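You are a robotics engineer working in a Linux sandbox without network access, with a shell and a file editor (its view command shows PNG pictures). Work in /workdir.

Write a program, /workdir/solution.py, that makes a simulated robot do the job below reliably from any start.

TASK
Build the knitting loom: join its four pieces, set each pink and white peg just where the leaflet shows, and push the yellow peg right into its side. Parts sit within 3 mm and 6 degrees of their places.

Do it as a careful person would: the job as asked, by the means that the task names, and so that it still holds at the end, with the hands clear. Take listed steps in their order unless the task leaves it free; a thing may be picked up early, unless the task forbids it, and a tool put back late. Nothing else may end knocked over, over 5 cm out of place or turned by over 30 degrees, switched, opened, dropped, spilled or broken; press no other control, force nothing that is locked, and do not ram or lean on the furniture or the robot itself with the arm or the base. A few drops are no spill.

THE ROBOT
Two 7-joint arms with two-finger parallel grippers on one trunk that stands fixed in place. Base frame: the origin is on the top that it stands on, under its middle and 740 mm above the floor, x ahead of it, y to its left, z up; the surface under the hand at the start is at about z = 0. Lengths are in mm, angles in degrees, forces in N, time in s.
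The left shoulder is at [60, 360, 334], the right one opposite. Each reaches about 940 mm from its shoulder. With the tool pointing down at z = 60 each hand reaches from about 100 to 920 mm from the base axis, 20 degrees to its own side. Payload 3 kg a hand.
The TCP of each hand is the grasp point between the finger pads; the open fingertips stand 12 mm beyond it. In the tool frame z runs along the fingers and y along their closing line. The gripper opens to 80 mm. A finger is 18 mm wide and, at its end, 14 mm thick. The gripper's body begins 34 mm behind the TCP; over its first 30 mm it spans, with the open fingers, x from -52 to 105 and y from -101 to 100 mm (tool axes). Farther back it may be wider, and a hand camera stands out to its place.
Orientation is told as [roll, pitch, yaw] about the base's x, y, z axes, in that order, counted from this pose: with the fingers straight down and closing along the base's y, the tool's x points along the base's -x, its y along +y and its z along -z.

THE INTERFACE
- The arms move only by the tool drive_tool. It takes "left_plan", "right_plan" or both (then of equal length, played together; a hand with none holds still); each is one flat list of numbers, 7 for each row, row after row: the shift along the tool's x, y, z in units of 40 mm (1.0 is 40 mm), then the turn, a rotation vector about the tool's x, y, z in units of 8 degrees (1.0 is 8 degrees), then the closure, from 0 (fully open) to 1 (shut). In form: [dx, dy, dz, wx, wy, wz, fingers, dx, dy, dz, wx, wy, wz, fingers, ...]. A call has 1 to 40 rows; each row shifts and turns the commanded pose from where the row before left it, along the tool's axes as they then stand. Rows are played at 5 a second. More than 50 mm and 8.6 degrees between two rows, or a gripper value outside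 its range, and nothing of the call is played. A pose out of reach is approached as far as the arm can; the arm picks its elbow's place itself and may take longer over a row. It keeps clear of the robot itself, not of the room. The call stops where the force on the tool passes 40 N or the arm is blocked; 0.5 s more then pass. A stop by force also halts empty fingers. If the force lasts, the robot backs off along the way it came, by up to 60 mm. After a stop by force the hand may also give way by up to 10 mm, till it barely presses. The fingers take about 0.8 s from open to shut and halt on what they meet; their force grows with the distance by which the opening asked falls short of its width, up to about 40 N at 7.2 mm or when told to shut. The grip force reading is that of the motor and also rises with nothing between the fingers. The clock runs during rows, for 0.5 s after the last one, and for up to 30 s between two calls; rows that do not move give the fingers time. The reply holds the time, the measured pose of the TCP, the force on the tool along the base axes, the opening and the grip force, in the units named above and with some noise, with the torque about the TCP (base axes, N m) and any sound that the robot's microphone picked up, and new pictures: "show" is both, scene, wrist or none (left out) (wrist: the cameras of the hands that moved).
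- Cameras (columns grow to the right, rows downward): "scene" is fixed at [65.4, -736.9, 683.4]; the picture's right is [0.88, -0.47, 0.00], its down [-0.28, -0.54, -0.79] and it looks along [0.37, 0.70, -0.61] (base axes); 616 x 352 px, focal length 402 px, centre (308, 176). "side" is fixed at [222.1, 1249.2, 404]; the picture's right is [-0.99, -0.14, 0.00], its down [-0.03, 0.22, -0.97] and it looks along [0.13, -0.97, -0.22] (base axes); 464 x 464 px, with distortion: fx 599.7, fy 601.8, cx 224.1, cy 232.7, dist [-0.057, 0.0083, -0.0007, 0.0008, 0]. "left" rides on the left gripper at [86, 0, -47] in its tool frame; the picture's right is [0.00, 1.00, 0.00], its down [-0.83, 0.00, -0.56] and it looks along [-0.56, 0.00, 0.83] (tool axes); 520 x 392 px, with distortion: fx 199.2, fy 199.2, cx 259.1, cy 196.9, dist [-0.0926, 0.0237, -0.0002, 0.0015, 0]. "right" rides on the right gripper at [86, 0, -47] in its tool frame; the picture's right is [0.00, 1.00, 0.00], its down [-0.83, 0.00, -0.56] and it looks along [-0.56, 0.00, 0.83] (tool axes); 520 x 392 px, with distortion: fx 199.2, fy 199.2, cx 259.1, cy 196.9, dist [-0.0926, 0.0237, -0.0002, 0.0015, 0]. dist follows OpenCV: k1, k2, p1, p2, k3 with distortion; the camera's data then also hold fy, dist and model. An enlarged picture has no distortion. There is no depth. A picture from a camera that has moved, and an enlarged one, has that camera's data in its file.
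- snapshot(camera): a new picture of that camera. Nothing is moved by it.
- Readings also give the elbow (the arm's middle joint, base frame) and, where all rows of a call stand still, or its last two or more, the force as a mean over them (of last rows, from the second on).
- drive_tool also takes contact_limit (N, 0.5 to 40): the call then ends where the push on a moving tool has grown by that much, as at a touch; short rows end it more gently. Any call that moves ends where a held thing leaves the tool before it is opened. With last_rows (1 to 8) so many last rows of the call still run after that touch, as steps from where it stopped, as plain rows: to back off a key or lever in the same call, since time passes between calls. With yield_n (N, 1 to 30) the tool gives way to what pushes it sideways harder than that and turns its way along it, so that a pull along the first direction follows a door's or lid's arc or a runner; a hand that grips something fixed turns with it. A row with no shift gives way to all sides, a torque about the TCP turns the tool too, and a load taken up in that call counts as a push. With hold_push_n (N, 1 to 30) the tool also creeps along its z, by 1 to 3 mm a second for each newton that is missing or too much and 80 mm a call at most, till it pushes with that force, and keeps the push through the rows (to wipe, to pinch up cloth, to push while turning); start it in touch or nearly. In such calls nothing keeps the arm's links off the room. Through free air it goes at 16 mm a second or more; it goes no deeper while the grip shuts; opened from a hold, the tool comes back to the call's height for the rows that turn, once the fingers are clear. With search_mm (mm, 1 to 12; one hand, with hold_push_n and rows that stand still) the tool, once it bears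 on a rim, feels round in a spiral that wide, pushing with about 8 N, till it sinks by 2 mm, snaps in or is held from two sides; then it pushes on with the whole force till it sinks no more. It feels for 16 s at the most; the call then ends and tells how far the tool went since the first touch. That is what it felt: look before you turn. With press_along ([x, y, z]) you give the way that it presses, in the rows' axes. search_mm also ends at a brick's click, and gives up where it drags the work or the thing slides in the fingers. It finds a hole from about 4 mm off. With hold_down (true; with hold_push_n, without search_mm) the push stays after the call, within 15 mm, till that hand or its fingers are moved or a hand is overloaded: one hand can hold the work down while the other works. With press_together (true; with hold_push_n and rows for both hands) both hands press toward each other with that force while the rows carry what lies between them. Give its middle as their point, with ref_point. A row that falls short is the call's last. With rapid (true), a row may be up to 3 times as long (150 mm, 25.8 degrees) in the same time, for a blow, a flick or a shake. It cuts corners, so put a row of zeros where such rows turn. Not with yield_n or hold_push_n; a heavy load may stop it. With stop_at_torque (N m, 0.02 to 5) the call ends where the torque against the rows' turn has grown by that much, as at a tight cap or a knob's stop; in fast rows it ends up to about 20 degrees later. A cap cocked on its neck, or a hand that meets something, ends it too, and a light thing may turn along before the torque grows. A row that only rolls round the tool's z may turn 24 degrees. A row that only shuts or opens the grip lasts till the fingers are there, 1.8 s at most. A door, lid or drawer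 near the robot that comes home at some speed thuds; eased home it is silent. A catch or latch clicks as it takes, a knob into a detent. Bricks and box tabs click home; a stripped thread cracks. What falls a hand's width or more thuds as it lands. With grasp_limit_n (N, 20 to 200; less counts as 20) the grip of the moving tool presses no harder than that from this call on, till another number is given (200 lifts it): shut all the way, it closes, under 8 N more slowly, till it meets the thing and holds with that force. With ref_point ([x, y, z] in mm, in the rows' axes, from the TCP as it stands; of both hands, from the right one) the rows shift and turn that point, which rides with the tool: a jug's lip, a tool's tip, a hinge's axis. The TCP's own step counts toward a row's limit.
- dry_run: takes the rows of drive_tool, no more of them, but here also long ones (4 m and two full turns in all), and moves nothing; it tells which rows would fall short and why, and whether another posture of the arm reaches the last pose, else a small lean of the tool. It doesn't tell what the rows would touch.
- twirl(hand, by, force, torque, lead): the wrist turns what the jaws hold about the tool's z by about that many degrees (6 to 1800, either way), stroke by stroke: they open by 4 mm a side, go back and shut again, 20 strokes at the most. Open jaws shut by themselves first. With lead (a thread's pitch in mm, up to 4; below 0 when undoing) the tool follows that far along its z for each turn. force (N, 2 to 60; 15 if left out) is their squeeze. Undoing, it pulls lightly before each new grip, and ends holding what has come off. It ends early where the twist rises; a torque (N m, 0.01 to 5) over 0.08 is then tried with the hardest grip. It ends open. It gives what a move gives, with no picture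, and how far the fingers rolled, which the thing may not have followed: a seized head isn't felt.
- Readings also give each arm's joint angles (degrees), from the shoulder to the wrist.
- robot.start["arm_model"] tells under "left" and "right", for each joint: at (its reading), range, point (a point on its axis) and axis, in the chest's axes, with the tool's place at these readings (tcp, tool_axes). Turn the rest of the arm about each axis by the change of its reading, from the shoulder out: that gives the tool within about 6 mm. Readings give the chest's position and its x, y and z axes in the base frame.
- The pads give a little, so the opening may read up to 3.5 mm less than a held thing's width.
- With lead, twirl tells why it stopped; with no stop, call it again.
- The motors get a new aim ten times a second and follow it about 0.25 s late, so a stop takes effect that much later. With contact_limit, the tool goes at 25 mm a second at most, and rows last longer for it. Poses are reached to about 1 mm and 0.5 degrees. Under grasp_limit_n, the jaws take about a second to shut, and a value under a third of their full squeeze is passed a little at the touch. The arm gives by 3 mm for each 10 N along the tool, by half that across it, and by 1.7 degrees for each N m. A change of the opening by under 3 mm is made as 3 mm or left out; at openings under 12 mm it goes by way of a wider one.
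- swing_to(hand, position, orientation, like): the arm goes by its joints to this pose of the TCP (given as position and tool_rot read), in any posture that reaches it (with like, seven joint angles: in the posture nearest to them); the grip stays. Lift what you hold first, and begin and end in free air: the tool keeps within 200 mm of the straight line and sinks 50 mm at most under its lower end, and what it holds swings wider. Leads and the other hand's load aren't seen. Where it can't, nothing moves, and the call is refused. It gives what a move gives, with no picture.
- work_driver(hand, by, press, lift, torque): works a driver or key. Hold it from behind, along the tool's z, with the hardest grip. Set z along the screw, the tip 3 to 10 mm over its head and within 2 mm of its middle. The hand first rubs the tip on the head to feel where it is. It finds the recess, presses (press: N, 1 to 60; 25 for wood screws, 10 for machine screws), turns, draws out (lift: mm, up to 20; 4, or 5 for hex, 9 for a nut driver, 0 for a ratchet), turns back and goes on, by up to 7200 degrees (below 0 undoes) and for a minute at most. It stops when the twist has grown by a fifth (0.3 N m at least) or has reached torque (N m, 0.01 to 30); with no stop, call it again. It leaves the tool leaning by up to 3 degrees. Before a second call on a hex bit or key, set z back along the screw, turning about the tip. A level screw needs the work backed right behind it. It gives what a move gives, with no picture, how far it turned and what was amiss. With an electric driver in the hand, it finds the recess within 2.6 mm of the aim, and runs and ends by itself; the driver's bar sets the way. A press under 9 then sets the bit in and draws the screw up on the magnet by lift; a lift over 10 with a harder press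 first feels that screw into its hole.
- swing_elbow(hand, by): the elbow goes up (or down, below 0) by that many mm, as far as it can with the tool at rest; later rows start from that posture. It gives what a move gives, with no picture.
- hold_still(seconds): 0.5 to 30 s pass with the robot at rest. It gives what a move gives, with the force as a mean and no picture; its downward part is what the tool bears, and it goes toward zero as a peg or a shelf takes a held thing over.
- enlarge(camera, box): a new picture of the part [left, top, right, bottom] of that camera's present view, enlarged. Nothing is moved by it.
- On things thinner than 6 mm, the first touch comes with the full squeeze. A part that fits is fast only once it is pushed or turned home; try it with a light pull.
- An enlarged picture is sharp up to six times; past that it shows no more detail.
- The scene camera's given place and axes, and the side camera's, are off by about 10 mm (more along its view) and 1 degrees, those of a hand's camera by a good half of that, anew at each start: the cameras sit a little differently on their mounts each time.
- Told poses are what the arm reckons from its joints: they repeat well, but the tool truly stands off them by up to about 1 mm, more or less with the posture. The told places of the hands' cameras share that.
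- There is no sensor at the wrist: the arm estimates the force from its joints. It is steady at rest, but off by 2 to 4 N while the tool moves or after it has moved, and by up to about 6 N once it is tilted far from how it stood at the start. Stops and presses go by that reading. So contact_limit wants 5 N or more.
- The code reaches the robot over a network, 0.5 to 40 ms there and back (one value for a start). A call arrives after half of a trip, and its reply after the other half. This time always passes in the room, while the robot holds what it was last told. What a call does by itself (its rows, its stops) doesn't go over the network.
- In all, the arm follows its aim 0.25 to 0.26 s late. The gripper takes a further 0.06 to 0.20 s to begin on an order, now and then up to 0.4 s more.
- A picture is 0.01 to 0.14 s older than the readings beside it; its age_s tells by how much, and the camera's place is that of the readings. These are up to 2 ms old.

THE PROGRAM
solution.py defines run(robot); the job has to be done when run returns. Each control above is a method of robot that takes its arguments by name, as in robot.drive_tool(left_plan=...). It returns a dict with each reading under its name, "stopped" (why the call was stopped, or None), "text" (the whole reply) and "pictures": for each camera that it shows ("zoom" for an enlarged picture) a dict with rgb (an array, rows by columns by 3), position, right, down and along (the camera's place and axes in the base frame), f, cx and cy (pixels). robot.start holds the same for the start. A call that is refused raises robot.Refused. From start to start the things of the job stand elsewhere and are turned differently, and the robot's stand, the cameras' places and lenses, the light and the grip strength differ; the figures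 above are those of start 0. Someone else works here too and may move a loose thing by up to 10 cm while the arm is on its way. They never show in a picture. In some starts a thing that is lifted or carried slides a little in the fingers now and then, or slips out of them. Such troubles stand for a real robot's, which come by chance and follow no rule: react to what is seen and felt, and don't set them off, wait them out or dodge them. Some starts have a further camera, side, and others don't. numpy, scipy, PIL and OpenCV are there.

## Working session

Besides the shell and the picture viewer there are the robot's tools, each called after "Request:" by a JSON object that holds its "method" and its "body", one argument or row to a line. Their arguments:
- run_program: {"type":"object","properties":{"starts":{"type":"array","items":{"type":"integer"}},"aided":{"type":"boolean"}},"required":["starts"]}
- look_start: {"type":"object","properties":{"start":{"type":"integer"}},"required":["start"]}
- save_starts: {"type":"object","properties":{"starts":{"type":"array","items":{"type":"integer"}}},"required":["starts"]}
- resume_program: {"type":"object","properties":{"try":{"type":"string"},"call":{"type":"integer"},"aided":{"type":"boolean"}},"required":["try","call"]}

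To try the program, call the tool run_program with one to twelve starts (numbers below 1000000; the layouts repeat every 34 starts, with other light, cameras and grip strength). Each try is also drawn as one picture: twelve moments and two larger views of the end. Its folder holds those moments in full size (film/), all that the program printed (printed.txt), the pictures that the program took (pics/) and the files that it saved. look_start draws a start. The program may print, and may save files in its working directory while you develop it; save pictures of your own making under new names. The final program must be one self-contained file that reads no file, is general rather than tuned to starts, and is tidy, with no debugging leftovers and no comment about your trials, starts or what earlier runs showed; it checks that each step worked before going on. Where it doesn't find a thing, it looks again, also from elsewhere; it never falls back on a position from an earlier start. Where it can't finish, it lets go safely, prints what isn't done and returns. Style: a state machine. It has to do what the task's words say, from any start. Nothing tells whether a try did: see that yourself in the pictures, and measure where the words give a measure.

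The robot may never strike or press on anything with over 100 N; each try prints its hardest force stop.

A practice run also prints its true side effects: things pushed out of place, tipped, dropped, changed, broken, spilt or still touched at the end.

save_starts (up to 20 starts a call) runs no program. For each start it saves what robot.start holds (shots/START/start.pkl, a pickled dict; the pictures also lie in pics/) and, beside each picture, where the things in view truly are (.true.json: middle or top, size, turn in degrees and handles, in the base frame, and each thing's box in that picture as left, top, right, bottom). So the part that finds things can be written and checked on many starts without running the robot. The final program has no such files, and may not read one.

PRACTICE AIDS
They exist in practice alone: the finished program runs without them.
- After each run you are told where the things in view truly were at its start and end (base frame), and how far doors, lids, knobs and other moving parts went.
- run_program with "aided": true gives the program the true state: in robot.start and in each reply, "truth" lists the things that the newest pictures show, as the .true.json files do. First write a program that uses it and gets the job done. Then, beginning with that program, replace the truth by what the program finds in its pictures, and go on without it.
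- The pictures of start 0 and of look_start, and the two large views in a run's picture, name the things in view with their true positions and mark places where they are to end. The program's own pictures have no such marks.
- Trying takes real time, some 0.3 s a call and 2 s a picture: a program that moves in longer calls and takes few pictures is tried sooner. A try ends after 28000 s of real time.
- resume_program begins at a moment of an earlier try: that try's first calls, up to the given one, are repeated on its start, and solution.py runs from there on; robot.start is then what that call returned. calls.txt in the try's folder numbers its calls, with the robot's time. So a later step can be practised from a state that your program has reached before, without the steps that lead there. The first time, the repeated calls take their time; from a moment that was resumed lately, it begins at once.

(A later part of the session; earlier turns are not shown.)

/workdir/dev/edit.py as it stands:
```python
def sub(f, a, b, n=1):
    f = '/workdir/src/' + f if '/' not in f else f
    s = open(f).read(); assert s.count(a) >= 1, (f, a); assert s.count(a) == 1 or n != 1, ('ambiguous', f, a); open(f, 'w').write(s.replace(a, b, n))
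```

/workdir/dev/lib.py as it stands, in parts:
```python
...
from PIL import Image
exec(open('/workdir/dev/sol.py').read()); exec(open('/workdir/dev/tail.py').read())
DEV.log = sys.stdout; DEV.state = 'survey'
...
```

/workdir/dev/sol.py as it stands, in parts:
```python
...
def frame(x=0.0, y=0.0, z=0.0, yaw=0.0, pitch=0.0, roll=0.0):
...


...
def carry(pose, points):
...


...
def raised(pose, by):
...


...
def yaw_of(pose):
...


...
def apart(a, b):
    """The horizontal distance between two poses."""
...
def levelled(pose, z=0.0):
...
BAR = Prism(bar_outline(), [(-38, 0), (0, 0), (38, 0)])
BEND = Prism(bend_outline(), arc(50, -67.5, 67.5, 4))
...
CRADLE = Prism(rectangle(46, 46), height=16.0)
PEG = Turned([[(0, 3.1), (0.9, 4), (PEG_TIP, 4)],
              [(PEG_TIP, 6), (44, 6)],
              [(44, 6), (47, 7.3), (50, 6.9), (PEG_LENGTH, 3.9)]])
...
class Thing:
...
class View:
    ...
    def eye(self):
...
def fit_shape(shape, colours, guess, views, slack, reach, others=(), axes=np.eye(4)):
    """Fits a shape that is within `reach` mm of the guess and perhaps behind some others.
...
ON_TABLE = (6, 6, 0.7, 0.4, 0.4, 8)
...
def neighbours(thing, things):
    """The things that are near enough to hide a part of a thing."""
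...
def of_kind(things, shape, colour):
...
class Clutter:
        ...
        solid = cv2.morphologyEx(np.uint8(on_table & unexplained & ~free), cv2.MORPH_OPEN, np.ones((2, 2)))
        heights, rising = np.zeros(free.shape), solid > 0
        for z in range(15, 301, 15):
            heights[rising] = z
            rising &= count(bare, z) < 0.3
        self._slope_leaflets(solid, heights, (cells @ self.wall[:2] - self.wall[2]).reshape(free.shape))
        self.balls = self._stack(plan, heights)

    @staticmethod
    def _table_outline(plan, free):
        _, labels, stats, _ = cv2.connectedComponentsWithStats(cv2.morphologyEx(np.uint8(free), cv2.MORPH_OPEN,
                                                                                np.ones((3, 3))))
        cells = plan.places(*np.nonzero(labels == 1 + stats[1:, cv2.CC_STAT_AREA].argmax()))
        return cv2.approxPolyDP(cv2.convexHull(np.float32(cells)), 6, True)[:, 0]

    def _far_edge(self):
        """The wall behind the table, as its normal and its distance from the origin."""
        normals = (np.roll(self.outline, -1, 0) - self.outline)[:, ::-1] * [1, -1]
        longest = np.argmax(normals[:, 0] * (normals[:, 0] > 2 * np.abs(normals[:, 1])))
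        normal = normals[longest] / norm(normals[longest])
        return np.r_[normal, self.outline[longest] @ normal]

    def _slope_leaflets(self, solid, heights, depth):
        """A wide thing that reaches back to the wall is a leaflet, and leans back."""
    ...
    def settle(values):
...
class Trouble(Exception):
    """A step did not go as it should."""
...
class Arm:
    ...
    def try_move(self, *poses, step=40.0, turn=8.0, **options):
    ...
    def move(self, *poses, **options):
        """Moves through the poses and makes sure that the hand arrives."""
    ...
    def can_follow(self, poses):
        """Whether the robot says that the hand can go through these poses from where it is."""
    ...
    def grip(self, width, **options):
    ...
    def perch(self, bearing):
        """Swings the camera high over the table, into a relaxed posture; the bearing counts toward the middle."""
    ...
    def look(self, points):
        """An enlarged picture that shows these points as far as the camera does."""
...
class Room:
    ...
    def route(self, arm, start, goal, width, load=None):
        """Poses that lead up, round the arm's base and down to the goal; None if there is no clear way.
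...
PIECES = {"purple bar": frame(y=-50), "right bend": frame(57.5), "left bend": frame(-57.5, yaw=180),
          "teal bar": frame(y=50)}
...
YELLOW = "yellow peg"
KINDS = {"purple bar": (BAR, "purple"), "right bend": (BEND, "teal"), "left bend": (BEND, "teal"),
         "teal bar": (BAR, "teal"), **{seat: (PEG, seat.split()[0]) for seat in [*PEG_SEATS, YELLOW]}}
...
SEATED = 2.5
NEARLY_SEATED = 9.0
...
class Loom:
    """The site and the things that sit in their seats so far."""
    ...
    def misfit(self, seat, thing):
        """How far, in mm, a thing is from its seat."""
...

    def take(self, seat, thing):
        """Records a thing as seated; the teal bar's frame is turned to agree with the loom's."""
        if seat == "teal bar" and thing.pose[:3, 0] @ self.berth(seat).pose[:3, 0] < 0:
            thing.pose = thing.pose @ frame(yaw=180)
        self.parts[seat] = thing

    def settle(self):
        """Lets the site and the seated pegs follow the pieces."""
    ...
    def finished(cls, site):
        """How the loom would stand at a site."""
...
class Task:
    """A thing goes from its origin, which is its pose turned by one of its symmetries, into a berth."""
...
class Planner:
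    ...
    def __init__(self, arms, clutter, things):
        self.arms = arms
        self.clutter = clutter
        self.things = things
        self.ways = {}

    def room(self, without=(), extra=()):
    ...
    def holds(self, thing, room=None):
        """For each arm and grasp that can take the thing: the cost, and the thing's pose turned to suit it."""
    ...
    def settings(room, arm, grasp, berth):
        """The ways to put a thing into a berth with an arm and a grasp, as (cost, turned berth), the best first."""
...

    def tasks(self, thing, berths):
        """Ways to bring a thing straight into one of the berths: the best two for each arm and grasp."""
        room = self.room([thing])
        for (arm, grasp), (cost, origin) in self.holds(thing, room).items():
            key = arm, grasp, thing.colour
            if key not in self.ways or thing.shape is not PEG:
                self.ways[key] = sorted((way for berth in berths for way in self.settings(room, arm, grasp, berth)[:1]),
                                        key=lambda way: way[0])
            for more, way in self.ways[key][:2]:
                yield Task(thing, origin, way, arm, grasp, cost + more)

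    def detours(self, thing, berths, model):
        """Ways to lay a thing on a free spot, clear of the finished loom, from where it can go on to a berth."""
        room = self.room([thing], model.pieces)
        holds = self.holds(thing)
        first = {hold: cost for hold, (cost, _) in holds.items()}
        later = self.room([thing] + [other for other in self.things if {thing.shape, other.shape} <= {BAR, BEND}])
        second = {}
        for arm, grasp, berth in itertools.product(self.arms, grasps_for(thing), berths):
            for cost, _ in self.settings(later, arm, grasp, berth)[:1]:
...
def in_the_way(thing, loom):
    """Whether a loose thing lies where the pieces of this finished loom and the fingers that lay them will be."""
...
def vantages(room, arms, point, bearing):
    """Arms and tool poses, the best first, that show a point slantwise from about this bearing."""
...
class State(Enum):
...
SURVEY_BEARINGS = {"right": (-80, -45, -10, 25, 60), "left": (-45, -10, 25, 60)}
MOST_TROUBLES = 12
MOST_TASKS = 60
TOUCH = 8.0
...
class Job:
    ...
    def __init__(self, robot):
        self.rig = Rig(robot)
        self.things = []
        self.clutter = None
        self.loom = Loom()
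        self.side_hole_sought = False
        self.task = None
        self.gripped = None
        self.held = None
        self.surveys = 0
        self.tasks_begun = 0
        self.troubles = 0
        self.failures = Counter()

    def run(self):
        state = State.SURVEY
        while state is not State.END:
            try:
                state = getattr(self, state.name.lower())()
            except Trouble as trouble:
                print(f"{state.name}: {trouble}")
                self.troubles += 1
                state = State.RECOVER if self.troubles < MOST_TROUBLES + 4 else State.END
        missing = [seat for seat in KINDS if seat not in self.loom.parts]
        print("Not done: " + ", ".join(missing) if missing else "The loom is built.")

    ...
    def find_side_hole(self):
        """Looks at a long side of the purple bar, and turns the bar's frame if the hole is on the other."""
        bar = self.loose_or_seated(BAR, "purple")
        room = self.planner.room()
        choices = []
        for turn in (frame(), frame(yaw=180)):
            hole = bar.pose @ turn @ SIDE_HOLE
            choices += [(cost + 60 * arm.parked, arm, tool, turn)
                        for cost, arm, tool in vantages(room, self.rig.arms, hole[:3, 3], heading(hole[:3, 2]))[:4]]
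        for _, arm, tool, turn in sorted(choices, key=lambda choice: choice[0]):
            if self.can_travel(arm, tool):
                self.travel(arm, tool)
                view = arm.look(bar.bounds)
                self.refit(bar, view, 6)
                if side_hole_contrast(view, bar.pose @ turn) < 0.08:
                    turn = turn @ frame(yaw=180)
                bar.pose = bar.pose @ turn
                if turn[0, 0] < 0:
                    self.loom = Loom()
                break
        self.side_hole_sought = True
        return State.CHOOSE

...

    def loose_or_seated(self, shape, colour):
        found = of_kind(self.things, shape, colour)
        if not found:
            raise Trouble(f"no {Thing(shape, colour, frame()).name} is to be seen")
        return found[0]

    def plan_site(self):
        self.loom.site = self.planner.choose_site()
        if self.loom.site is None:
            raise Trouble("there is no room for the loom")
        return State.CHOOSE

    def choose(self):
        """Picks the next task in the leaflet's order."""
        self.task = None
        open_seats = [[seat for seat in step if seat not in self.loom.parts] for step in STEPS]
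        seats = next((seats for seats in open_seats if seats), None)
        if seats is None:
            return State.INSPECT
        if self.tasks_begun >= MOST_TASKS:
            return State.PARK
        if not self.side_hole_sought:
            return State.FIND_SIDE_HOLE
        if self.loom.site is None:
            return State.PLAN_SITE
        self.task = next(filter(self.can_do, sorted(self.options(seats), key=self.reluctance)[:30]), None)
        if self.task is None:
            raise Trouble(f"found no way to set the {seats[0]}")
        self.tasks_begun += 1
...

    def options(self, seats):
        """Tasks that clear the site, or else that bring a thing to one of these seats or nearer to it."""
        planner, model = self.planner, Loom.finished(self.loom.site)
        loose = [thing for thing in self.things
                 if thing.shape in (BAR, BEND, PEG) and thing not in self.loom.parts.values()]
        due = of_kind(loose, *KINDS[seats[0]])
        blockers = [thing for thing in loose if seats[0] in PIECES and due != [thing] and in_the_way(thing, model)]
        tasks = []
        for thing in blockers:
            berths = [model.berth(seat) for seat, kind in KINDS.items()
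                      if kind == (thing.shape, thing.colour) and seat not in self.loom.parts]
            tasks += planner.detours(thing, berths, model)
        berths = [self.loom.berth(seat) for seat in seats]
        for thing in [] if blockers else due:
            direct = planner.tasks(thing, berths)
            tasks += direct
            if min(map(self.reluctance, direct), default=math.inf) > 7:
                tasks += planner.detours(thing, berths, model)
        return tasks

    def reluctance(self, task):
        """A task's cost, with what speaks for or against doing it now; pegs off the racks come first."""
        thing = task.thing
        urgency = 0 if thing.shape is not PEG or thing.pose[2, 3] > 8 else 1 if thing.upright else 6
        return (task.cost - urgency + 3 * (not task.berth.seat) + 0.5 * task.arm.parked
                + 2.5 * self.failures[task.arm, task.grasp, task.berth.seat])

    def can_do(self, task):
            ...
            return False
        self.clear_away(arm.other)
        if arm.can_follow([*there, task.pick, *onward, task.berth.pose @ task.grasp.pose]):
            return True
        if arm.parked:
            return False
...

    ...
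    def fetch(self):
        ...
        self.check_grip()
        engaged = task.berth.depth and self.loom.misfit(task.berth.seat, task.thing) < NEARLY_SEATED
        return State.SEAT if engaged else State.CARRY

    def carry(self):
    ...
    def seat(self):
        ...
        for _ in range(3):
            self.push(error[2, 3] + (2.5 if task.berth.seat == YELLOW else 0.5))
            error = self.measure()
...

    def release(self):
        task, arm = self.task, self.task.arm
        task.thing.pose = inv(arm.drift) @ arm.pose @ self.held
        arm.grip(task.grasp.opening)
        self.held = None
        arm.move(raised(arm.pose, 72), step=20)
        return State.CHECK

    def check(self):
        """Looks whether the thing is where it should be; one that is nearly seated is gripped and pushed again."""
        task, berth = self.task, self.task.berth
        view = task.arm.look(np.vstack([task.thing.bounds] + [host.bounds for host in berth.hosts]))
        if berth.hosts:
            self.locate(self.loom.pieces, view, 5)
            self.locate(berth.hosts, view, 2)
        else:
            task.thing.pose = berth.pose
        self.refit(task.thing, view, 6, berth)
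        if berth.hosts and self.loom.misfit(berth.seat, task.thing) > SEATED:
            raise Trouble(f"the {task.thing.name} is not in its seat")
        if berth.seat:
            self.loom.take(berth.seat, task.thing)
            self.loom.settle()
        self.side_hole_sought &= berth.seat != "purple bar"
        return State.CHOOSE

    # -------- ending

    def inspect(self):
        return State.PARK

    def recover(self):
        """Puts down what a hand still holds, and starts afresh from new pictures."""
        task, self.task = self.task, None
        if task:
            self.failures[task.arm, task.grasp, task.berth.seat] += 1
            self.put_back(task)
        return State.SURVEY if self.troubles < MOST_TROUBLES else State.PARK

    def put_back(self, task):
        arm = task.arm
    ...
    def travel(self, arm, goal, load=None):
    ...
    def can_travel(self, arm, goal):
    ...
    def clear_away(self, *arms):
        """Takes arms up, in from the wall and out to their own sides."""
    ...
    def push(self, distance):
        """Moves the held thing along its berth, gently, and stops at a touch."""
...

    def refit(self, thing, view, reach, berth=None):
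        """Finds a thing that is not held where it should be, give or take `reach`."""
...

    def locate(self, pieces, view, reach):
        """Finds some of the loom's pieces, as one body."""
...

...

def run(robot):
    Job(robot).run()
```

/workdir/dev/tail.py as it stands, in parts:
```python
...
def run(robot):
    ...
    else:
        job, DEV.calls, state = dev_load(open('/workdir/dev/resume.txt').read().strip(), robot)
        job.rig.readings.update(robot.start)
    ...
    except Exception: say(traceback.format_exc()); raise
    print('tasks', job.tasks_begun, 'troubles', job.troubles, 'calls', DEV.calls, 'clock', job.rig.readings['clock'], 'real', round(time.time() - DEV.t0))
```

```bash
cd /workdir && cat > /tmp/e.py <<'EOF'
import sys; sys.path.insert(0, '/workdir/dev')
from edit import sub
s = open('/workdir/src/60_planning.py').read()
a, b = s.index('    def tasks(self'), s.index('    def detours(self')
s = s[:a] + '''    def tasks(self, things, berths):
        """Ways to bring one of the things straight into one of the berths: two for each arm and grasp."""
        room, ways = self.room(things if len(things) == 1 else ()), {}
        for thing in things:
            for hold, (cost, origin) in self.holds(thing).items():
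                if hold not in ways:
                    ways[hold] = sorted((way for berth in berths for way in self.settings(room, *hold, berth)[:2]),
                                        key=lambda way: way[0])
                yield from (Task(thing, origin, way, *hold, cost + more) for more, way in ways[hold][:2])

''' + s[b:]
s = s.replace("        self.ways = {}\n", "")
open('/workdir/src/60_planning.py', 'w').write(s)

J = '70_job.py'
sub(J, "MOST_TROUBLES = 12\n", "MOST_SETBACKS = 6\n")
sub(J, "        self.troubles = 0\n", "        self.most_seated = 0\n        self.setbacks = 0\n")
sub(J, """                self.troubles += 1
                state = State.RECOVER if self.troubles < MOST_TROUBLES + 4 else State.END
""", """                self.setbacks += 1
                state = State.RECOVER if self.setbacks < MOST_SETBACKS + 3 else State.END
""")
sub(J, "return State.SURVEY if self.troubles < MOST_TROUBLES else State.PARK", "return State.SURVEY if self.setbacks < MOST_SETBACKS else State.PARK")
sub(J, "cost + 60 * arm.parked", "cost + 60 * bool(arm.parked)")
sub(J, "0.5 * task.arm.parked", "0.5 * bool(task.arm.parked)")
sub(J, """        self.task = next(filter(self.can_do, sorted(self.options(seats), key=self.reluctance)[:30]), None)
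""", """        self.task = next(filter(self.can_do, self.options(seats)), None)
""")
s = open('/workdir/src/' + J).read()
a, b = s.index('    def options(self'), s.index('    def reluctance(self')
s = s[:a] + '''    def options(self, seats):
        """Tasks, the best first, that clear the site, or else bring a thing to one of these seats or nearer to it."""
        planner, model = self.planner, Loom.finished(self.loom.site)
        loose = [thing for thing in self.things
                 if thing.shape in (BAR, BEND, PEG) and thing not in self.loom.parts.values()]
        due = self.some(loose, *KINDS[seats[0]])
        berths = [self.loom.berth(seat) for seat in seats]
        for thing, berth in itertools.product(due, berths):
            if self.loom.engaged(berth, thing):
                yield from sorted(planner.tasks([thing], [berth]), key=self.reluctance)
                return
        blockers = [thing for thing in loose if seats[0] in PIECES and due != [thing] and in_the_way(thing, model)]
        tasks = [] if blockers else list(planner.tasks(due, berths))
        for thing in blockers:
            tasks += planner.detours(thing, [model.berth(seat) for seat in self.loom.open_seats(thing)], model)
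        awkward = [] if blockers else [thing for thing in due
                                       if all(self.reluctance(task) > 7 for task in tasks if task.thing is thing)]
        for group in (awkward, [] if blockers else [thing for thing in due if thing not in awkward]):
            for thing in group:
                tasks += planner.detours(thing, berths, model)
            yield from sorted(tasks, key=self.reluctance)[:40]
            tasks = []

''' + s[b:]
a, b = s.index('    def loose_or_seated(self'), s.index('    def plan_site(self')
s = s[:a] + '''    @staticmethod
    def some(things, shape, colour):
        found = of_kind(things, shape, colour)
        if not found:
            raise Trouble(f"no {Thing(shape, colour, frame()).name} is to be seen")
        return found

''' + s[b:]
s = s.replace('bar = self.loose_or_seated(BAR, "purple")', 'bar = self.some(self.things, BAR, "purple")[0]')
a, b = s.index('    def release(self'), s.index('    def recover(self')
s = s[:a] + '''    def release(self):
        """Opens the fingers and rises; a thing that clings to a pad is first freed by rocking the hand."""
        task, arm = self.task, self.task.arm
        play = (task.grasp.opening - arm.width) / 2
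        held, self.held, level = self.held, None, arm.pose
        for rock in (8, -8, 12, -12):
            arm.grip(task.grasp.opening)
            view = arm.look(carry(arm.pose @ held, task.thing.shape.bounds))
            task.thing.pose = view.tool @ held
            fit = fit_shape(task.thing.shape, [task.thing.colour], task.thing.pose, [view], (2, 5, 2, 2, 2, 2), play + 1,
                            neighbours(task.thing, self.loom.parts.values()), view.tool)
            if abs(view.tool[:3, 1] @ (carry(fit.pose, task.thing.shape.middle) - task.thing.place)) < play - 2:
                break
            arm.try_move(level @ frame(pitch=rock), level, contact_limit=2 * TOUCH)
        arm.move(raised(level, 72), step=20)
        return State.CHECK

    def check(self):
        """Looks whether the thing is where it should be; one that is only nearly seated will be gripped again."""
        task, berth = self.task, self.task.berth
        view = task.arm.look(np.vstack([task.thing.bounds] + [host.bounds for host in berth.hosts]))
        if berth.hosts:
            self.locate(self.loom.pieces, view, 7)
            self.locate(berth.hosts, view, 2)
        self.refit(task.thing, view, 6, berth)
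        if berth.hosts and not self.loom.engaged(berth, task.thing):
            raise Trouble(f"the {task.thing.name} is not in its seat")
        if berth.seat and (not berth.hosts or self.loom.misfit(berth.seat, task.thing) < SEATED):
            self.loom.take(berth.seat, task.thing)
            self.loom.settle()
        if len(self.loom.parts) > self.most_seated:
            self.most_seated, self.setbacks = len(self.loom.parts), 0
        self.side_hole_sought &= berth.seat != "purple bar"
        return State.CHOOSE

    # -------- ending

    def inspect(self):
        """Looks at the finished loom from all round until each part has been seen in its seat."""
        doubts = {seat: [] for seat in KINDS}
        for turn in (-55, 125, -145, 35):
            view = doubts and self.view_from(raised(self.loom.site, 20)[:3, 3], yaw_of(self.loom.site) + turn,
                                             np.vstack([thing.bounds for thing in self.loom.parts.values()]))
            if view:
                self.locate(self.loom.pieces, view, 7)
                for piece in self.loom.pieces:
                    self.locate([piece], view, 2)
                for seat in list(doubts):
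                    self.examine(seat, view, doubts)
        if any(not poses for poses in doubts.values()):
            raise Trouble(f"not seen in their seats: {', '.join(doubts)}")
        for seat in set(doubts) - set(PIECES):
            self.loom.parts.pop(seat).pose = doubts[seat][0]
        return State.CHOOSE if len(self.loom.parts) < len(KINDS) else State.PARK

    def examine(self, seat, view, doubts):
        """Lifts the doubt about a part that is seen in its seat, or notes where else it is seen."""
        thing = self.loom.parts[seat]
        fit = self.fit_resting(thing, view, 4, self.loom.berth(seat))
        if fit.quality > 0.55 and self.loom.misfit(seat, replace(thing, pose=fit.pose)) < SEATED:
            del doubts[seat]
        elif fit.quality > 0.55:
            doubts[seat].append(fit.pose)

''' + s[b:]
a, b = s.index('    def refit(self'), s.index('    def locate(self')
s = s[:a] + '''    def view_from(self, point, bearing, bounds):
        """A picture of a point and what is round it from about this bearing; None if no hand can get there."""
        choices = vantages(self.planner.room(), self.rig.arms, point, bearing)
        for _, arm, tool in sorted(choices, key=lambda choice: choice[0] + 30 * bool(choice[1].parked))[:6]:
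            if self.can_travel(arm, tool):
                self.travel(arm, tool)
                return arm.look(bounds)
        return None

    def fit_resting(self, thing, view, reach, berth=None):
        """Fits a thing that rests on the table or in a rack, or a peg that sits in a berth."""
        guess, slack, axes = thing.pose, ON_TABLE, np.eye(4)
        if thing.shape is not PEG:
            guess = levelled(thing.pose)
        elif berth and berth.hosts:
            guess, slack, axes = berth.pose, (1, 1, 4, 1, 1, 0.1), berth.pose
        elif thing.upright:
            slack = (*ON_TABLE[:5], 0.1)
        others = [other for other in neighbours(thing, self.things) if other.shape is not CRADLE]
        return fit_shape(thing.shape, [thing.colour], guess, [view], slack, reach, others, axes)

    def refit(self, thing, view, reach, berth=None):
        """Finds a thing that is not held where it should be, give or take `reach`."""
        fit = self.fit_resting(thing, view, reach, berth)
        if fit.quality < 0.55:
            raise Trouble(f"the {thing.name} is not where it was")
        thing.pose = fit.pose if thing.shape is PEG else levelled(fit.pose)
        return thing.pose

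''' + s[b:]
open('/workdir/src/' + J, 'w').write(s)
sub(J, """        engaged = task.berth.depth and self.loom.misfit(task.berth.seat, task.thing) < NEARLY_SEATED
        return State.SEAT if engaged else State.CARRY
""", """        return State.SEAT if self.loom.engaged(task.berth, task.thing) else State.CARRY
""")
sub(J, "self.push(error[2, 3] + (2.5 if task.berth.seat == YELLOW else 0.5))", "self.push(error[2, 3] + (2.5 if task.berth.seat == YELLOW else 1.2))")
sub(J, """        self.clear_away(arm.other)
        if arm.can_follow(""", """        self.make_room(arm, task.pick, task.berth.pose)
        if arm.can_follow(""")
sub(J, """        self.clear_away(arm.other)
        way = self.planner.room([load]""", """        self.make_room(arm, goal)
        way = self.planner.room([load]""")
sub(J, """        self.clear_away(arm.other)
        way = self.planner.room().route(arm, arm.pose, goal, arm.width)
        return bool(way) and arm.can_follow(way)
""", """        self.make_room(arm, goal)
        way = self.planner.room().route(arm, arm.pose, goal, arm.width)
        return bool(way) and arm.can_follow(way)

    def make_room(self, arm, *goals):
        \"\"\"Parks the other arm, farther round if this one has to work near its shoulder.\"\"\"
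        other = arm.other
        self.clear_away(other)
        if other.parked == other.PARKING and any(apart(goal, frame(*other.base)) < 280 for goal in goals):
            other.perch(other.FAR_PARKING)
""")
sub('55_loom.py', '''    def take(self, seat, thing):''', '''    def engaged(self, berth, thing):
        """Whether a thing has entered a berth, however far."""
        return bool(berth.hosts) and self.misfit(berth.seat, thing) < NEARLY_SEATED

    def open_seats(self, thing):
        return [seat for seat, kind in KINDS.items() if kind == (thing.shape, thing.colour) and seat not in self.parts]

    def take(self, seat, thing):''')
sub('/workdir/dev/tail.py', "'troubles', job.troubles", "'setbacks', sum(1 for l in open('log.txt') if 'TROUBLE' in l)")
sub('/workdir/dev/tail.py', "def run(robot):\n", "MOST_SETBACKS = 2\ndef run(robot):\n")
EOF
python3 /tmp/e.py && bash dev/build.sh dev/tail.py && python3 -c "import ast;ast.parse(open('solution.py').read())" && python3 -m pyflakes dev/sol.py 2>&1 | head
```

```text
python3.13: No module named pyflakes
```

Request:
{"method": "run_program", "body": {
  "starts": [4,11]
}}

```text
start 4: the program ran to its end; ended at 483 s after 417 calls; force stops 0; side effects: none; picture: runs/029_start4/film.png
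truly, at the start (base frame, mm): knitting loom bar middle [187.0, -614.0, 11.0], turned 130.0 degrees; knitting loom bar middle [365.0, -541.0, 11.0], turned -15.0 degrees; knitting loom bend middle [345.0, -335.0, 11.0], turned -142.0 degrees; knitting loom bend middle [354.0, -676.0, 11.0], turned 7.0 degrees; loom peg middle [114.0, -220.0, 26.0], turned 128.0 degrees; loom peg middle [288.0, -180.0, 36.0], turned -103.0 degrees; loom peg middle [341.0, -147.0, 36.0], turned -103.0 degrees; loom peg middle [330.0, -190.0, 36.0], turned -103.0 degrees; loom peg middle [383.0, -157.0, 36.0], turned -103.0 degrees; loom peg middle [373.0, -200.0, 36.0], turned -103.0 degrees; loom peg middle [426.0, -168.0, 36.0], turned -103.0 degrees; loom peg middle [283.0, -843.0, 36.0], turned -78.0 degrees; loom peg middle [159.0, -793.0, 26.0], turned -92.0 degrees; loom peg middle [326.0, -834.0, 36.0], turned -78.0 degrees; loom peg middle [336.0, -877.0, 36.0], turned -78.0 degrees; loom peg middle [369.0, -825.0, 36.0], turned -78.0 degrees
truly, at the end (base frame, mm): knitting loom bar middle [359.0, 61.0, 11.0], turned -74.0 degrees; knitting loom bar middle [454.0, 91.0, 11.0], turned 106.0 degrees; knitting loom bend middle [432.0, -10.0, 11.0], turned -73.0 degrees; knitting loom bend middle [381.0, 162.0, 11.0], turned 107.0 degrees; loom peg middle [114.0, -220.0, 26.0], turned 128.0 degrees; loom peg middle [472.0, 16.0, 34.0], turned -84.0 degrees; loom peg middle [454.0, 91.0, 34.0], turned -92.0 degrees; loom peg middle [429.0, 163.0, 34.0], turned -94.0 degrees; loom peg middle [417.0, -29.0, 34.0], turned -57.0 degrees; loom peg middle [348.0, 98.0, 34.0], turned -39.0 degrees; loom peg middle [359.0, 170.0, 34.0], turned -48.0 degrees; loom peg middle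 [283.0, -843.0, 36.0], turned -78.0 degrees; loom peg middle [159.0, -793.0, 26.0], turned -92.0 degrees; loom peg middle [326.0, -834.0, 36.0], turned -78.0 degrees; loom peg middle [336.0, -877.0, 36.0], turned -78.0 degrees; loom peg middle [369.0, -825.0, 36.0], turned -78.0 degrees
call 352 FETCH: the pink peg is not where it was
call 413 FETCH: the pink peg is not where it was
Not done: white peg 1, pink peg 2, white peg 2, white peg 3, white peg 4, white peg 5, white peg 6, white peg 7, yellow peg
tasks 12 setbacks 2 calls 417 clock 483.1 real 615

start 11: the program ran to its end; ended at 403 s after 316 calls; force stops 0; side effects: none; picture: runs/029_start11/film.png
truly, at the start (base frame, mm): knitting loom bar middle [345.0, -493.0, 11.0], turned 168.0 degrees; knitting loom bar middle [424.0, -210.0, 11.0], turned 49.0 degrees; knitting loom bend middle [197.0, -258.0, 11.0], turned 151.0 degrees; knitting loom bend middle [353.0, -358.0, 11.0], turned 176.0 degrees; loom peg middle [267.0, -86.0, 26.0], turned -19.0 degrees; loom peg middle [326.0, -40.0, 36.0], turned -117.0 degrees; loom peg middle [385.0, -21.0, 36.0], turned -117.0 degrees; loom peg middle [366.0, -60.0, 36.0], turned -117.0 degrees; loom peg middle [425.0, -41.0, 36.0], turned -117.0 degrees; loom peg middle [383.0, -125.0, 6.0], turned 155.0 degrees; loom peg middle [464.0, -60.0, 36.0], turned -117.0 degrees; loom peg middle [126.0, -509.0, 26.0], turned -82.0 degrees; loom peg middle [132.0, -668.0, 26.0], turned 108.0 degrees; loom peg middle [313.0, -608.0, 36.0], turned -90.0 degrees; loom peg middle [361.0, -732.0, 26.0], turned -175.0 degrees; loom peg middle [357.0, -608.0, 36.0], turned -90.0 degrees
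truly, at the end (base frame, mm): knitting loom bar middle [346.0, 192.0, 11.0], turned -60.0 degrees; knitting loom bar middle [431.0, 244.0, 11.0], turned 120.0 degrees; knitting loom bend middle [344.0, 296.0, 11.0], turned 121.0 degrees; knitting loom bend middle [433.0, 140.0, 11.0], turned -59.0 degrees; loom peg middle [267.0, -86.0, 26.0], turned -19.0 degrees; loom peg middle [326.0, -40.0, 36.0], turned -117.0 degrees; loom peg middle [385.0, -21.0, 36.0], turned -117.0 degrees; loom peg middle [366.0, -60.0, 36.0], turned -117.0 degrees; loom peg middle [425.0, -41.0, 36.0], turned -117.0 degrees; loom peg middle [383.0, -125.0, 7.0], turned 154.0 degrees; loom peg middle [464.0, -60.0, 36.0], turned -117.0 degrees; loom peg middle [126.0, -509.0, 26.0], turned -82.0 degrees; loom peg middle [132.0, -668.0, 26.0], turned 108.0 degrees; loom peg middle [313.0, -608.0, 36.0], turned -90.0 degrees; loom peg middle [361.0, -732.0, 26.0], turned -175.0 degrees; loom peg middle [357.0, -608.0, 36.0], turned -90.0 degrees
call 233 SEAT: the pink peg is not seen in the hand
call 309 ENTER: the loom is not where it was
Not done: pink peg 1, white peg 1, pink peg 2, white peg 2, pink peg 3, white peg 3, pink peg 4, white peg 4, pink peg 5, white peg 5, pink peg 6, white peg 6, pink peg 7, white peg 7, yellow peg
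tasks 7 setbacks 2 calls 316 clock 402.6 real 513
```

```bash
cd /workdir && grep -v "^      fit" runs/029_start4/log.txt | cut -c1-200 | grep -v "^LAY\|^RELEASE\|^CARRY\|^CHECK" | sed -n '1,150p'
```

```text
SURVEY call 0 clock 0.0 real 0
  found {'teal_f': 3, 'wood_f': 3, 'purple_f': 1, 'pink': 7, 'white': 7, 'yellow': 1} lying 0 seated 0
CHOOSE call 53 clock 32.8 real 70
FIND_SIDE_HOLE call 53 clock 32.8 real 70
  side hole contrast 0.0
CHOOSE call 56 clock 67.2 real 86
PLAN_SITE call 56 clock 67.2 real 86
  site [405.  75.] -75.0
CHOOSE call 56 clock 67.2 real 99
  task purple bar [ 187. -615.    0.] -> purple bar [357.  62.   0.] right cost 1.29 pick [-64. 285.  16.  13.  15.   0.] put [ 55. 516.  16.  50.  15.   0.]
FETCH call 57 clock 67.2 real 105
CHOOSE call 72 clock 102.2 real 138
FIND_SIDE_HOLE call 72 clock 102.2 real 138
  side hole contrast 0.3
CHOOSE call 75 clock 106.2 real 141
  task teal bend [ 322. -681.    0.] -> left bend [390. 131.   0.] right cost 0.21 pick [-44. 419.  14.  -9.  -0.   0.] put [ 61. 603.  14. -15.  -0.   0.]
FETCH call 76 clock 106.2 real 142
ENTER call 85 clock 125.5 real 157
    meas [-0.38  0.   31.59 -0.39 -0.25  0.27] F [ 2.  -3.4 -0.3] w 31.3
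    meas [ 0.47  0.57 23.51  0.43  0.1  -0.02] F [ 0.6 -2.3 -1. ] w 31.3
    meas [-0.72 -0.56 24.13  0.02  0.01 -0.21] F [-0.4 -1.5 -1.8] w 31.3
    meas [ 0.28  0.74 25.07  0.01 -0.03 -0.08] F [-0.1 -0.8 -1.9] w 31.3
    meas [ 0.61 -0.43 24.71 -0.05 -0.21  0.06] F [ 0.1 -1.4 -1.8] w 31.3
    meas [ 0.24 -0.02 16.4  -0.13 -0.35  0.09] F [ 1.2 -1.3 -0.8] w 31.3
SEAT call 97 clock 131.9 real 167
    meas [ 0.24 -0.08 16.32 -0.15 -0.4   0.1 ] F [ 1.2 -1.3 -0.8] w 31.3
    meas [-0.13 -0.64  0.3  -0.76 -0.03 -0.  ] F [ 0.2 -2.   2.3] w 31.3
  misfit 0.89
CHOOSE call 104 clock 137.7 real 174
  task teal bend [ 371. -316.    0.] -> right bend [420.  20.  -1.] left cost 0.2 pick [-69. 731.  14. -13.  -0.   0.] put [-48. 521.  14.  33.   0.  -0.]
FETCH call 108 clock 146.1 real 180
ENTER call 117 clock 164.2 real 196
    meas [ 0.6  -0.24 31.84  0.56  0.11 -0.17] F [ 0.  -0.2 -0.5] w 31.0
    meas [-0.39  0.41 24.03 -0.11  0.08 -0.07] F [0.2 0.8 0.4] w 31.0
    meas [ 0.66  0.49 24.89 -0.23 -0.04 -0.08] F [1.6 1.3 0.6] w 31.0
    meas [-0.09 -0.78 24.75 -0.11  0.02 -0.31] F [ 1.2  0.4 -0.4] w 31.0
    meas [-0.21  0.54 23.69  0.29 -0.48  0.43] F [ 0.5  0.9 -0.3] w 31.0
    meas [-0.15  0.11 17.36  0.41 -0.41  0.52] F [0.9 0.6 0.5] w 31.0
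SEAT call 129 clock 170.3 real 206
    meas [-0.16  0.13 17.35  0.36 -0.44  0.52] F [0.9 0.6 0.5] w 31.0
    meas [ 0.1   0.17 17.56  0.44 -0.49 -0.29] F [ 1.1 -0.6 -0.1] w 31.0
    meas [ 0.13  0.14 17.66  0.46 -0.36 -0.25] F [ 1.2 -0.5 -0.1] w 31.0
    meas [-0.29  0.07 17.34  0.42 -0.36  0.57] F [ 1.2  0.6 -0.4] w 31.0
    meas [-0.29  0.38  0.36  0.7   0.04  0.12] F [0.6 0.3 1.7] w 31.0
  misfit 0.67
CHOOSE call 143 clock 179.2 real 220
  task teal bar [ 364. -541.    0.] -> teal bar [454.  91.   0.] right cost 0.1 pick [-31. 354.  14.  16.  -0.   0.] put [ 49. 599.  15.  56.  -0.   0.]
FETCH call 146 clock 185.9 real 224
ENTER call 155 clock 202.8 real 249
    meas [ 0.43  0.17 30.96  0.01 -0.66  0.4 ] F [ 1.4 -1.7  1.3] w 29.9
    meas [-0.06 -0.6  24.98  0.36  0.05 -0.17] F [ 0.2 -0.7  1. ] w 29.9
    meas [-0.54  0.32 24.92 -0.39  0.49 -0.14] F [ 0.  -1.3  1. ] w 29.9
    meas [ 0.02 -0.01 24.03  0.04 -0.26  0.33] F [ 0.7 -0.9  0.4] w 29.9
    meas [ 0.35 -0.11 24.95  0.03 -0.15  0.09] F [ 0.2 -0.2 -0.4] w 29.9
    meas [ 0.22 -0.06 16.83  0.1   0.   -0.02] F [ 1.3 -2.4 -1.1] w 29.9
SEAT call 167 clock 209.4 real 266
    meas [ 0.13  0.18 16.99  0.33  0.09 -0.11] F [ 1.3 -2.4 -1.1] w 29.9
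    meas [ 0.31  0.03  0.2   0.16 -0.13 -0.07] F [1.1 0.4 2.1] w 29.9
  misfit 1.3
CHOOSE call 174 clock 215.4 real 279
  task pink peg [ 427. -169.   11.] -> pink peg 7 [360. 172.   7.] right cost 0.64 pick [ 28. 414.  45.   8.   0.  -0.] put [ 61. 611.  41.  30.   0.  -0.]
FETCH call 175 clock 215.4 real 284
ENTER call 185 clock 231.8 real 298
    meas [-0.47 -0.15 23.86  0.57 -0.68  0.24] F [-1.4  0.1  1.6] w 11.3
    meas [-0.22 -0.04 15.95 -0.19  0.1  -0.03] F [ 0.3 -0.2  1.5] w 11.3
    meas [-0.61  0.11  9.55 -0.07  0.36  0.02] F [ 0.9 -2.6  0.9] w 11.3
SEAT call 191 clock 235.8 real 304
    meas [-0.46  0.13  9.4  -0.08  0.51 -0.  ] F [ 0.9 -2.6  0.9] w 11.3
    meas [-0.29 -0.09  0.52 -0.2   0.37 -0.05] F [ 0.6 -3.7  5.5] w 11.3
  misfit 0.0
CHOOSE call 198 clock 241.2 real 311
  task pink peg [ 374. -201.   10.] -> pink peg 1 [348. 100.   6.] right cost 0.67 pick [ 27. 352.  44.  -1.  -0.  -0.] put [ 58. 543.  40.  32.   0.  -0.]
FETCH call 199 clock 241.2 real 316
ENTER call 209 clock 258.3 real 330
    meas [ 0.09 -0.46 23.31  0.06 -0.79 -0.02] F [ 0.9 -2.3  1. ] w 11.3
    meas [-0.4  -0.36 16.44 -0.4  -0.57 -0.15] F [ 0.3 -2.6 -0.2] w 11.3
    meas [-0.21 -0.2  11.4  -0.48  0.26  0.02] F [-0.6  0.5  5.7] w 11.3
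    meas [ 0.73  0.04 14.34 -0.34 -0.45 -0.27] F [ 0.2 -1.1  1.5] w 11.3
    meas [ 0.34  0.14 16.94  0.33  0.23  0.14] F [ 0.6 -2.   1.3] w 11.3
    meas [-0.33  0.08 11.05  0.04  1.36  0.33] F [ 1.1 -0.5  5.8] w 11.3
    meas [ 1.15 -0.03 15.01  0.28  0.36 -0.24] F [ 0.3 -1.8  0.7] w 11.3
    meas [ 0.69  0.82 17.05 -0.16 -0.11  0.35] F [ 0.7 -1.2  1.4] w 11.3
    meas [ 1.46 -0.14 16.83 -0.14  0.2  -0.22] F [ 0.3 -1.2  0.8] w 11.3
    meas [ 1.29  0.09 15.97  0.24  0.14 -0.15] F [-0.3  0.   0.1] w 11.3
    meas [ 0.17  0.    8.61  0.24  0.92 -0.13] F [-0.7 -1.8  0. ] w 11.3
SEAT call 233 clock 271.9 real 360
    meas [-0.01 -0.13  8.77  0.06  1.01 -0.22] F [-0.7 -1.8  0. ] w 11.3
    meas [ 1.55  0.21 -0.29  0.34 -0.8  -0.28] F [-1.4 -0.2  0.9] w 11.3
  misfit 0.0
CHOOSE call 240 clock 276.6 real 369
  task pink peg [ 384. -158.   10.] -> pink peg 3 [416. -30.   8.] right cost 0.68 pick [ 32. 382.  44.  -1.  -0.  -0.] put [ 43. 486.  42.  33.   0.  -0.]
FETCH call 241 clock 276.6 real 373
ENTER call 251 clock 291.5 real 385
    meas [ 0.2   0.33 22.43 -0.04 -0.15  0.01] F [ 0.7 -1.8  2.5] w 11.3
    meas [-0.3   0.32 16.89 -0.04  0.02 -0.03] F [ 0.2 -2.6  2.1] w 11.3
    meas [-0.37  0.13  8.75 -0.04  0.65 -0.17] F [ 1.  -1.7  3.5] w 11.3
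SEAT call 257 clock 295.4 real 391
    meas [-0.39  0.08  8.77 -0.06  0.61 -0.11] F [ 1.  -1.7  3.5] w 11.3
    meas [ 0.25  0.14  0.42 -0.07 -0.05  0.03] F [ 0.5 -5.   4.2] w 11.3
  misfit 0.0
CHOOSE call 264 clock 300.1 real 399
  task pink peg [ 341. -148.   10.] -> pink peg 5 [455.  88.   7.] right cost 0.61 pick [ 37. 352.  44.  27.   0.  -1.] put [ 49. 598.  41.  27.  -0.   0.]
FETCH call 265 clock 300.1 real 402
ENTER call 275 clock 315.2 real 417
    meas [-1.11 -0.77 23.71 -0.16 -0.31 -0.17] F [-1.  -2.1  1. ] w 11.3
    meas [ 0.62  0.31 16.9  -0.03  0.76 -0.42] F [ 0.6 -1.9  1.7] w 11.3
    meas [ 0.09 -0.41 15.97 -0.06 -0.2   0.13] F [ 1.  -2.6  0.4] w 11.3
    meas [-0.21  0.04  8.96  0.08 -0.03  0.13] F [ 0.4 -2.4 -0.1] w 11.3
SEAT call 283 clock 320.0 real 425
    meas [ 0.01  0.09  8.83  0.15 -0.15  0.06] F [ 0.4 -2.4 -0.1] w 11.3
    ! 285 drive_tool stopped in row 7 (right hand): the force on the tool changed by as much as was asked; the commanded pose now lies on the row's line, as far along as the tool got  [[-0.5, -0.9, 0.
    meas [ 0.04 -0.01  0.18  0.04 -0.25  0.03] F [-0.5 -0.9  0.8] w 11.3
  misfit 0.0
CHOOSE call 290 clock 324.9 real 435
  task pink peg [ 331. -190.   11.] -> pink peg 6 [430. 161.   7.] left cost 0.65 pick [-64. 613.  45.  -2.   0.   1.] put [-28. 420.  41. -30.   0.  -0.]
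FETCH call 293 clock 331.3 real 442
ENTER call 303 clock 350.4 real 462
    meas [-0.87 -0.1  24.28  0.14 -1.98  0.11] F [1.6 0.7 0.5] w 11.3
    meas [ 0.08 -0.27 16.12  0.02  0.33  0.25] F [0.4 1.  0.1] w 11.3
    meas [ 0.31 -0.14  9.58 -0.44  0.03 -0.06] F [ 0.6 -0.5 -1. ] w 11.3
SEAT call 309 clock 354.4 real 470
    meas [ 0.27 -0.15  9.02 -0.6   2.47 -0.13] F [ 0.6 -0.5 -1. ] w 11.3
    ! 311 drive_tool stopped in row 7 (left hand): the force on the tool changed by as much as was asked; the commanded pose now lies on the row's line, as far along as the tool got  [[-1.3, -1.2, 0.5
    meas [ 1.02  0.04 -0.7  -0.6   1.8  -0.01] F [0.  1.  0.9] w 11.3
  misfit 0.0
CHOOSE call 316 clock 359.6 real 480
  task pink peg [ 288. -180.   11.] -> pink peg 4 [472.  15.   7.] left cost 0.6 pick [-67. 586.  45. -25.   0.   0.] put [-40. 537.  41. -33.   0.   0.]
FETCH call 317 clock 359.6 real 482
ENTER call 327 clock 373.8 real 496
    meas [-1.9   0.38 24.92  0.32 -1.58 -0.27] F [ 1.1  0.4 -0.1] w 11.3
    meas [ 0.68 -0.27 16.54 -0.1   0.18  0.53] F [0.4 0.2 0.9] w 11.3
    meas [-0.45  0.78 16.19 -0.21 -0.13 -0.25] F [ 0.4  0.7 -0.1] w 11.3
    meas [-0.32 -0.44 16.3  -0.12 -0.1  -0.27] F [ 0.3 -0.5  0.8] w 11.3
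    meas [-0.06  0.11  9.87 -0.08  0.76 -0.54] F [1.7 0.6 1.1] w 11.3
SEAT call 337 clock 379.4 real 507
    meas [-0.3   0.13  9.12 -0.1   0.52 -0.55] F [1.7 0.6 1.1] w 11.3
    meas [ 1.16 -0.29  0.12 -0.06  0.62 -1.92] F [-0.3  1.5  2.7] w 11.3
  misfit 0.0
CHOOSE call 344 clock 384.0 real 515
  task pink peg [ 114. -220.    1.] -> pink peg 2 [369.  25.   7.] left cost 2.78 pick [-85. 583.  35. -21. -15.   0.] put [-47. 456.  41. -27. -15.   1.]
FETCH call 346 clock 386.6 real 517
  TROUBLE the pink peg is not where it was
RECOVER call 352 clock 394.8 real 524
SURVEY call 354 clock 396.9 real 526
  found {'wood_f': 3, 'teal_f': 3, 'purple_f': 1, 'pink': 7, 'white': 7, 'yellow': 1} lying 0 seated 10
CHOOSE call 405 clock 434.9 real 591
  task pink peg [ 114. -220.    0.] -> pink peg 2 [370.  24.   8.] left cost 2.77 pick [-85. 582.  34. -32. -15.  -0.] put [-47. 457.  42. -27. -15.   0.]
FETCH call 407 clock 460.1 real 602
  TROUBLE the pink peg is not where it was
RECOVER call 413 clock 473.2 real 610
```

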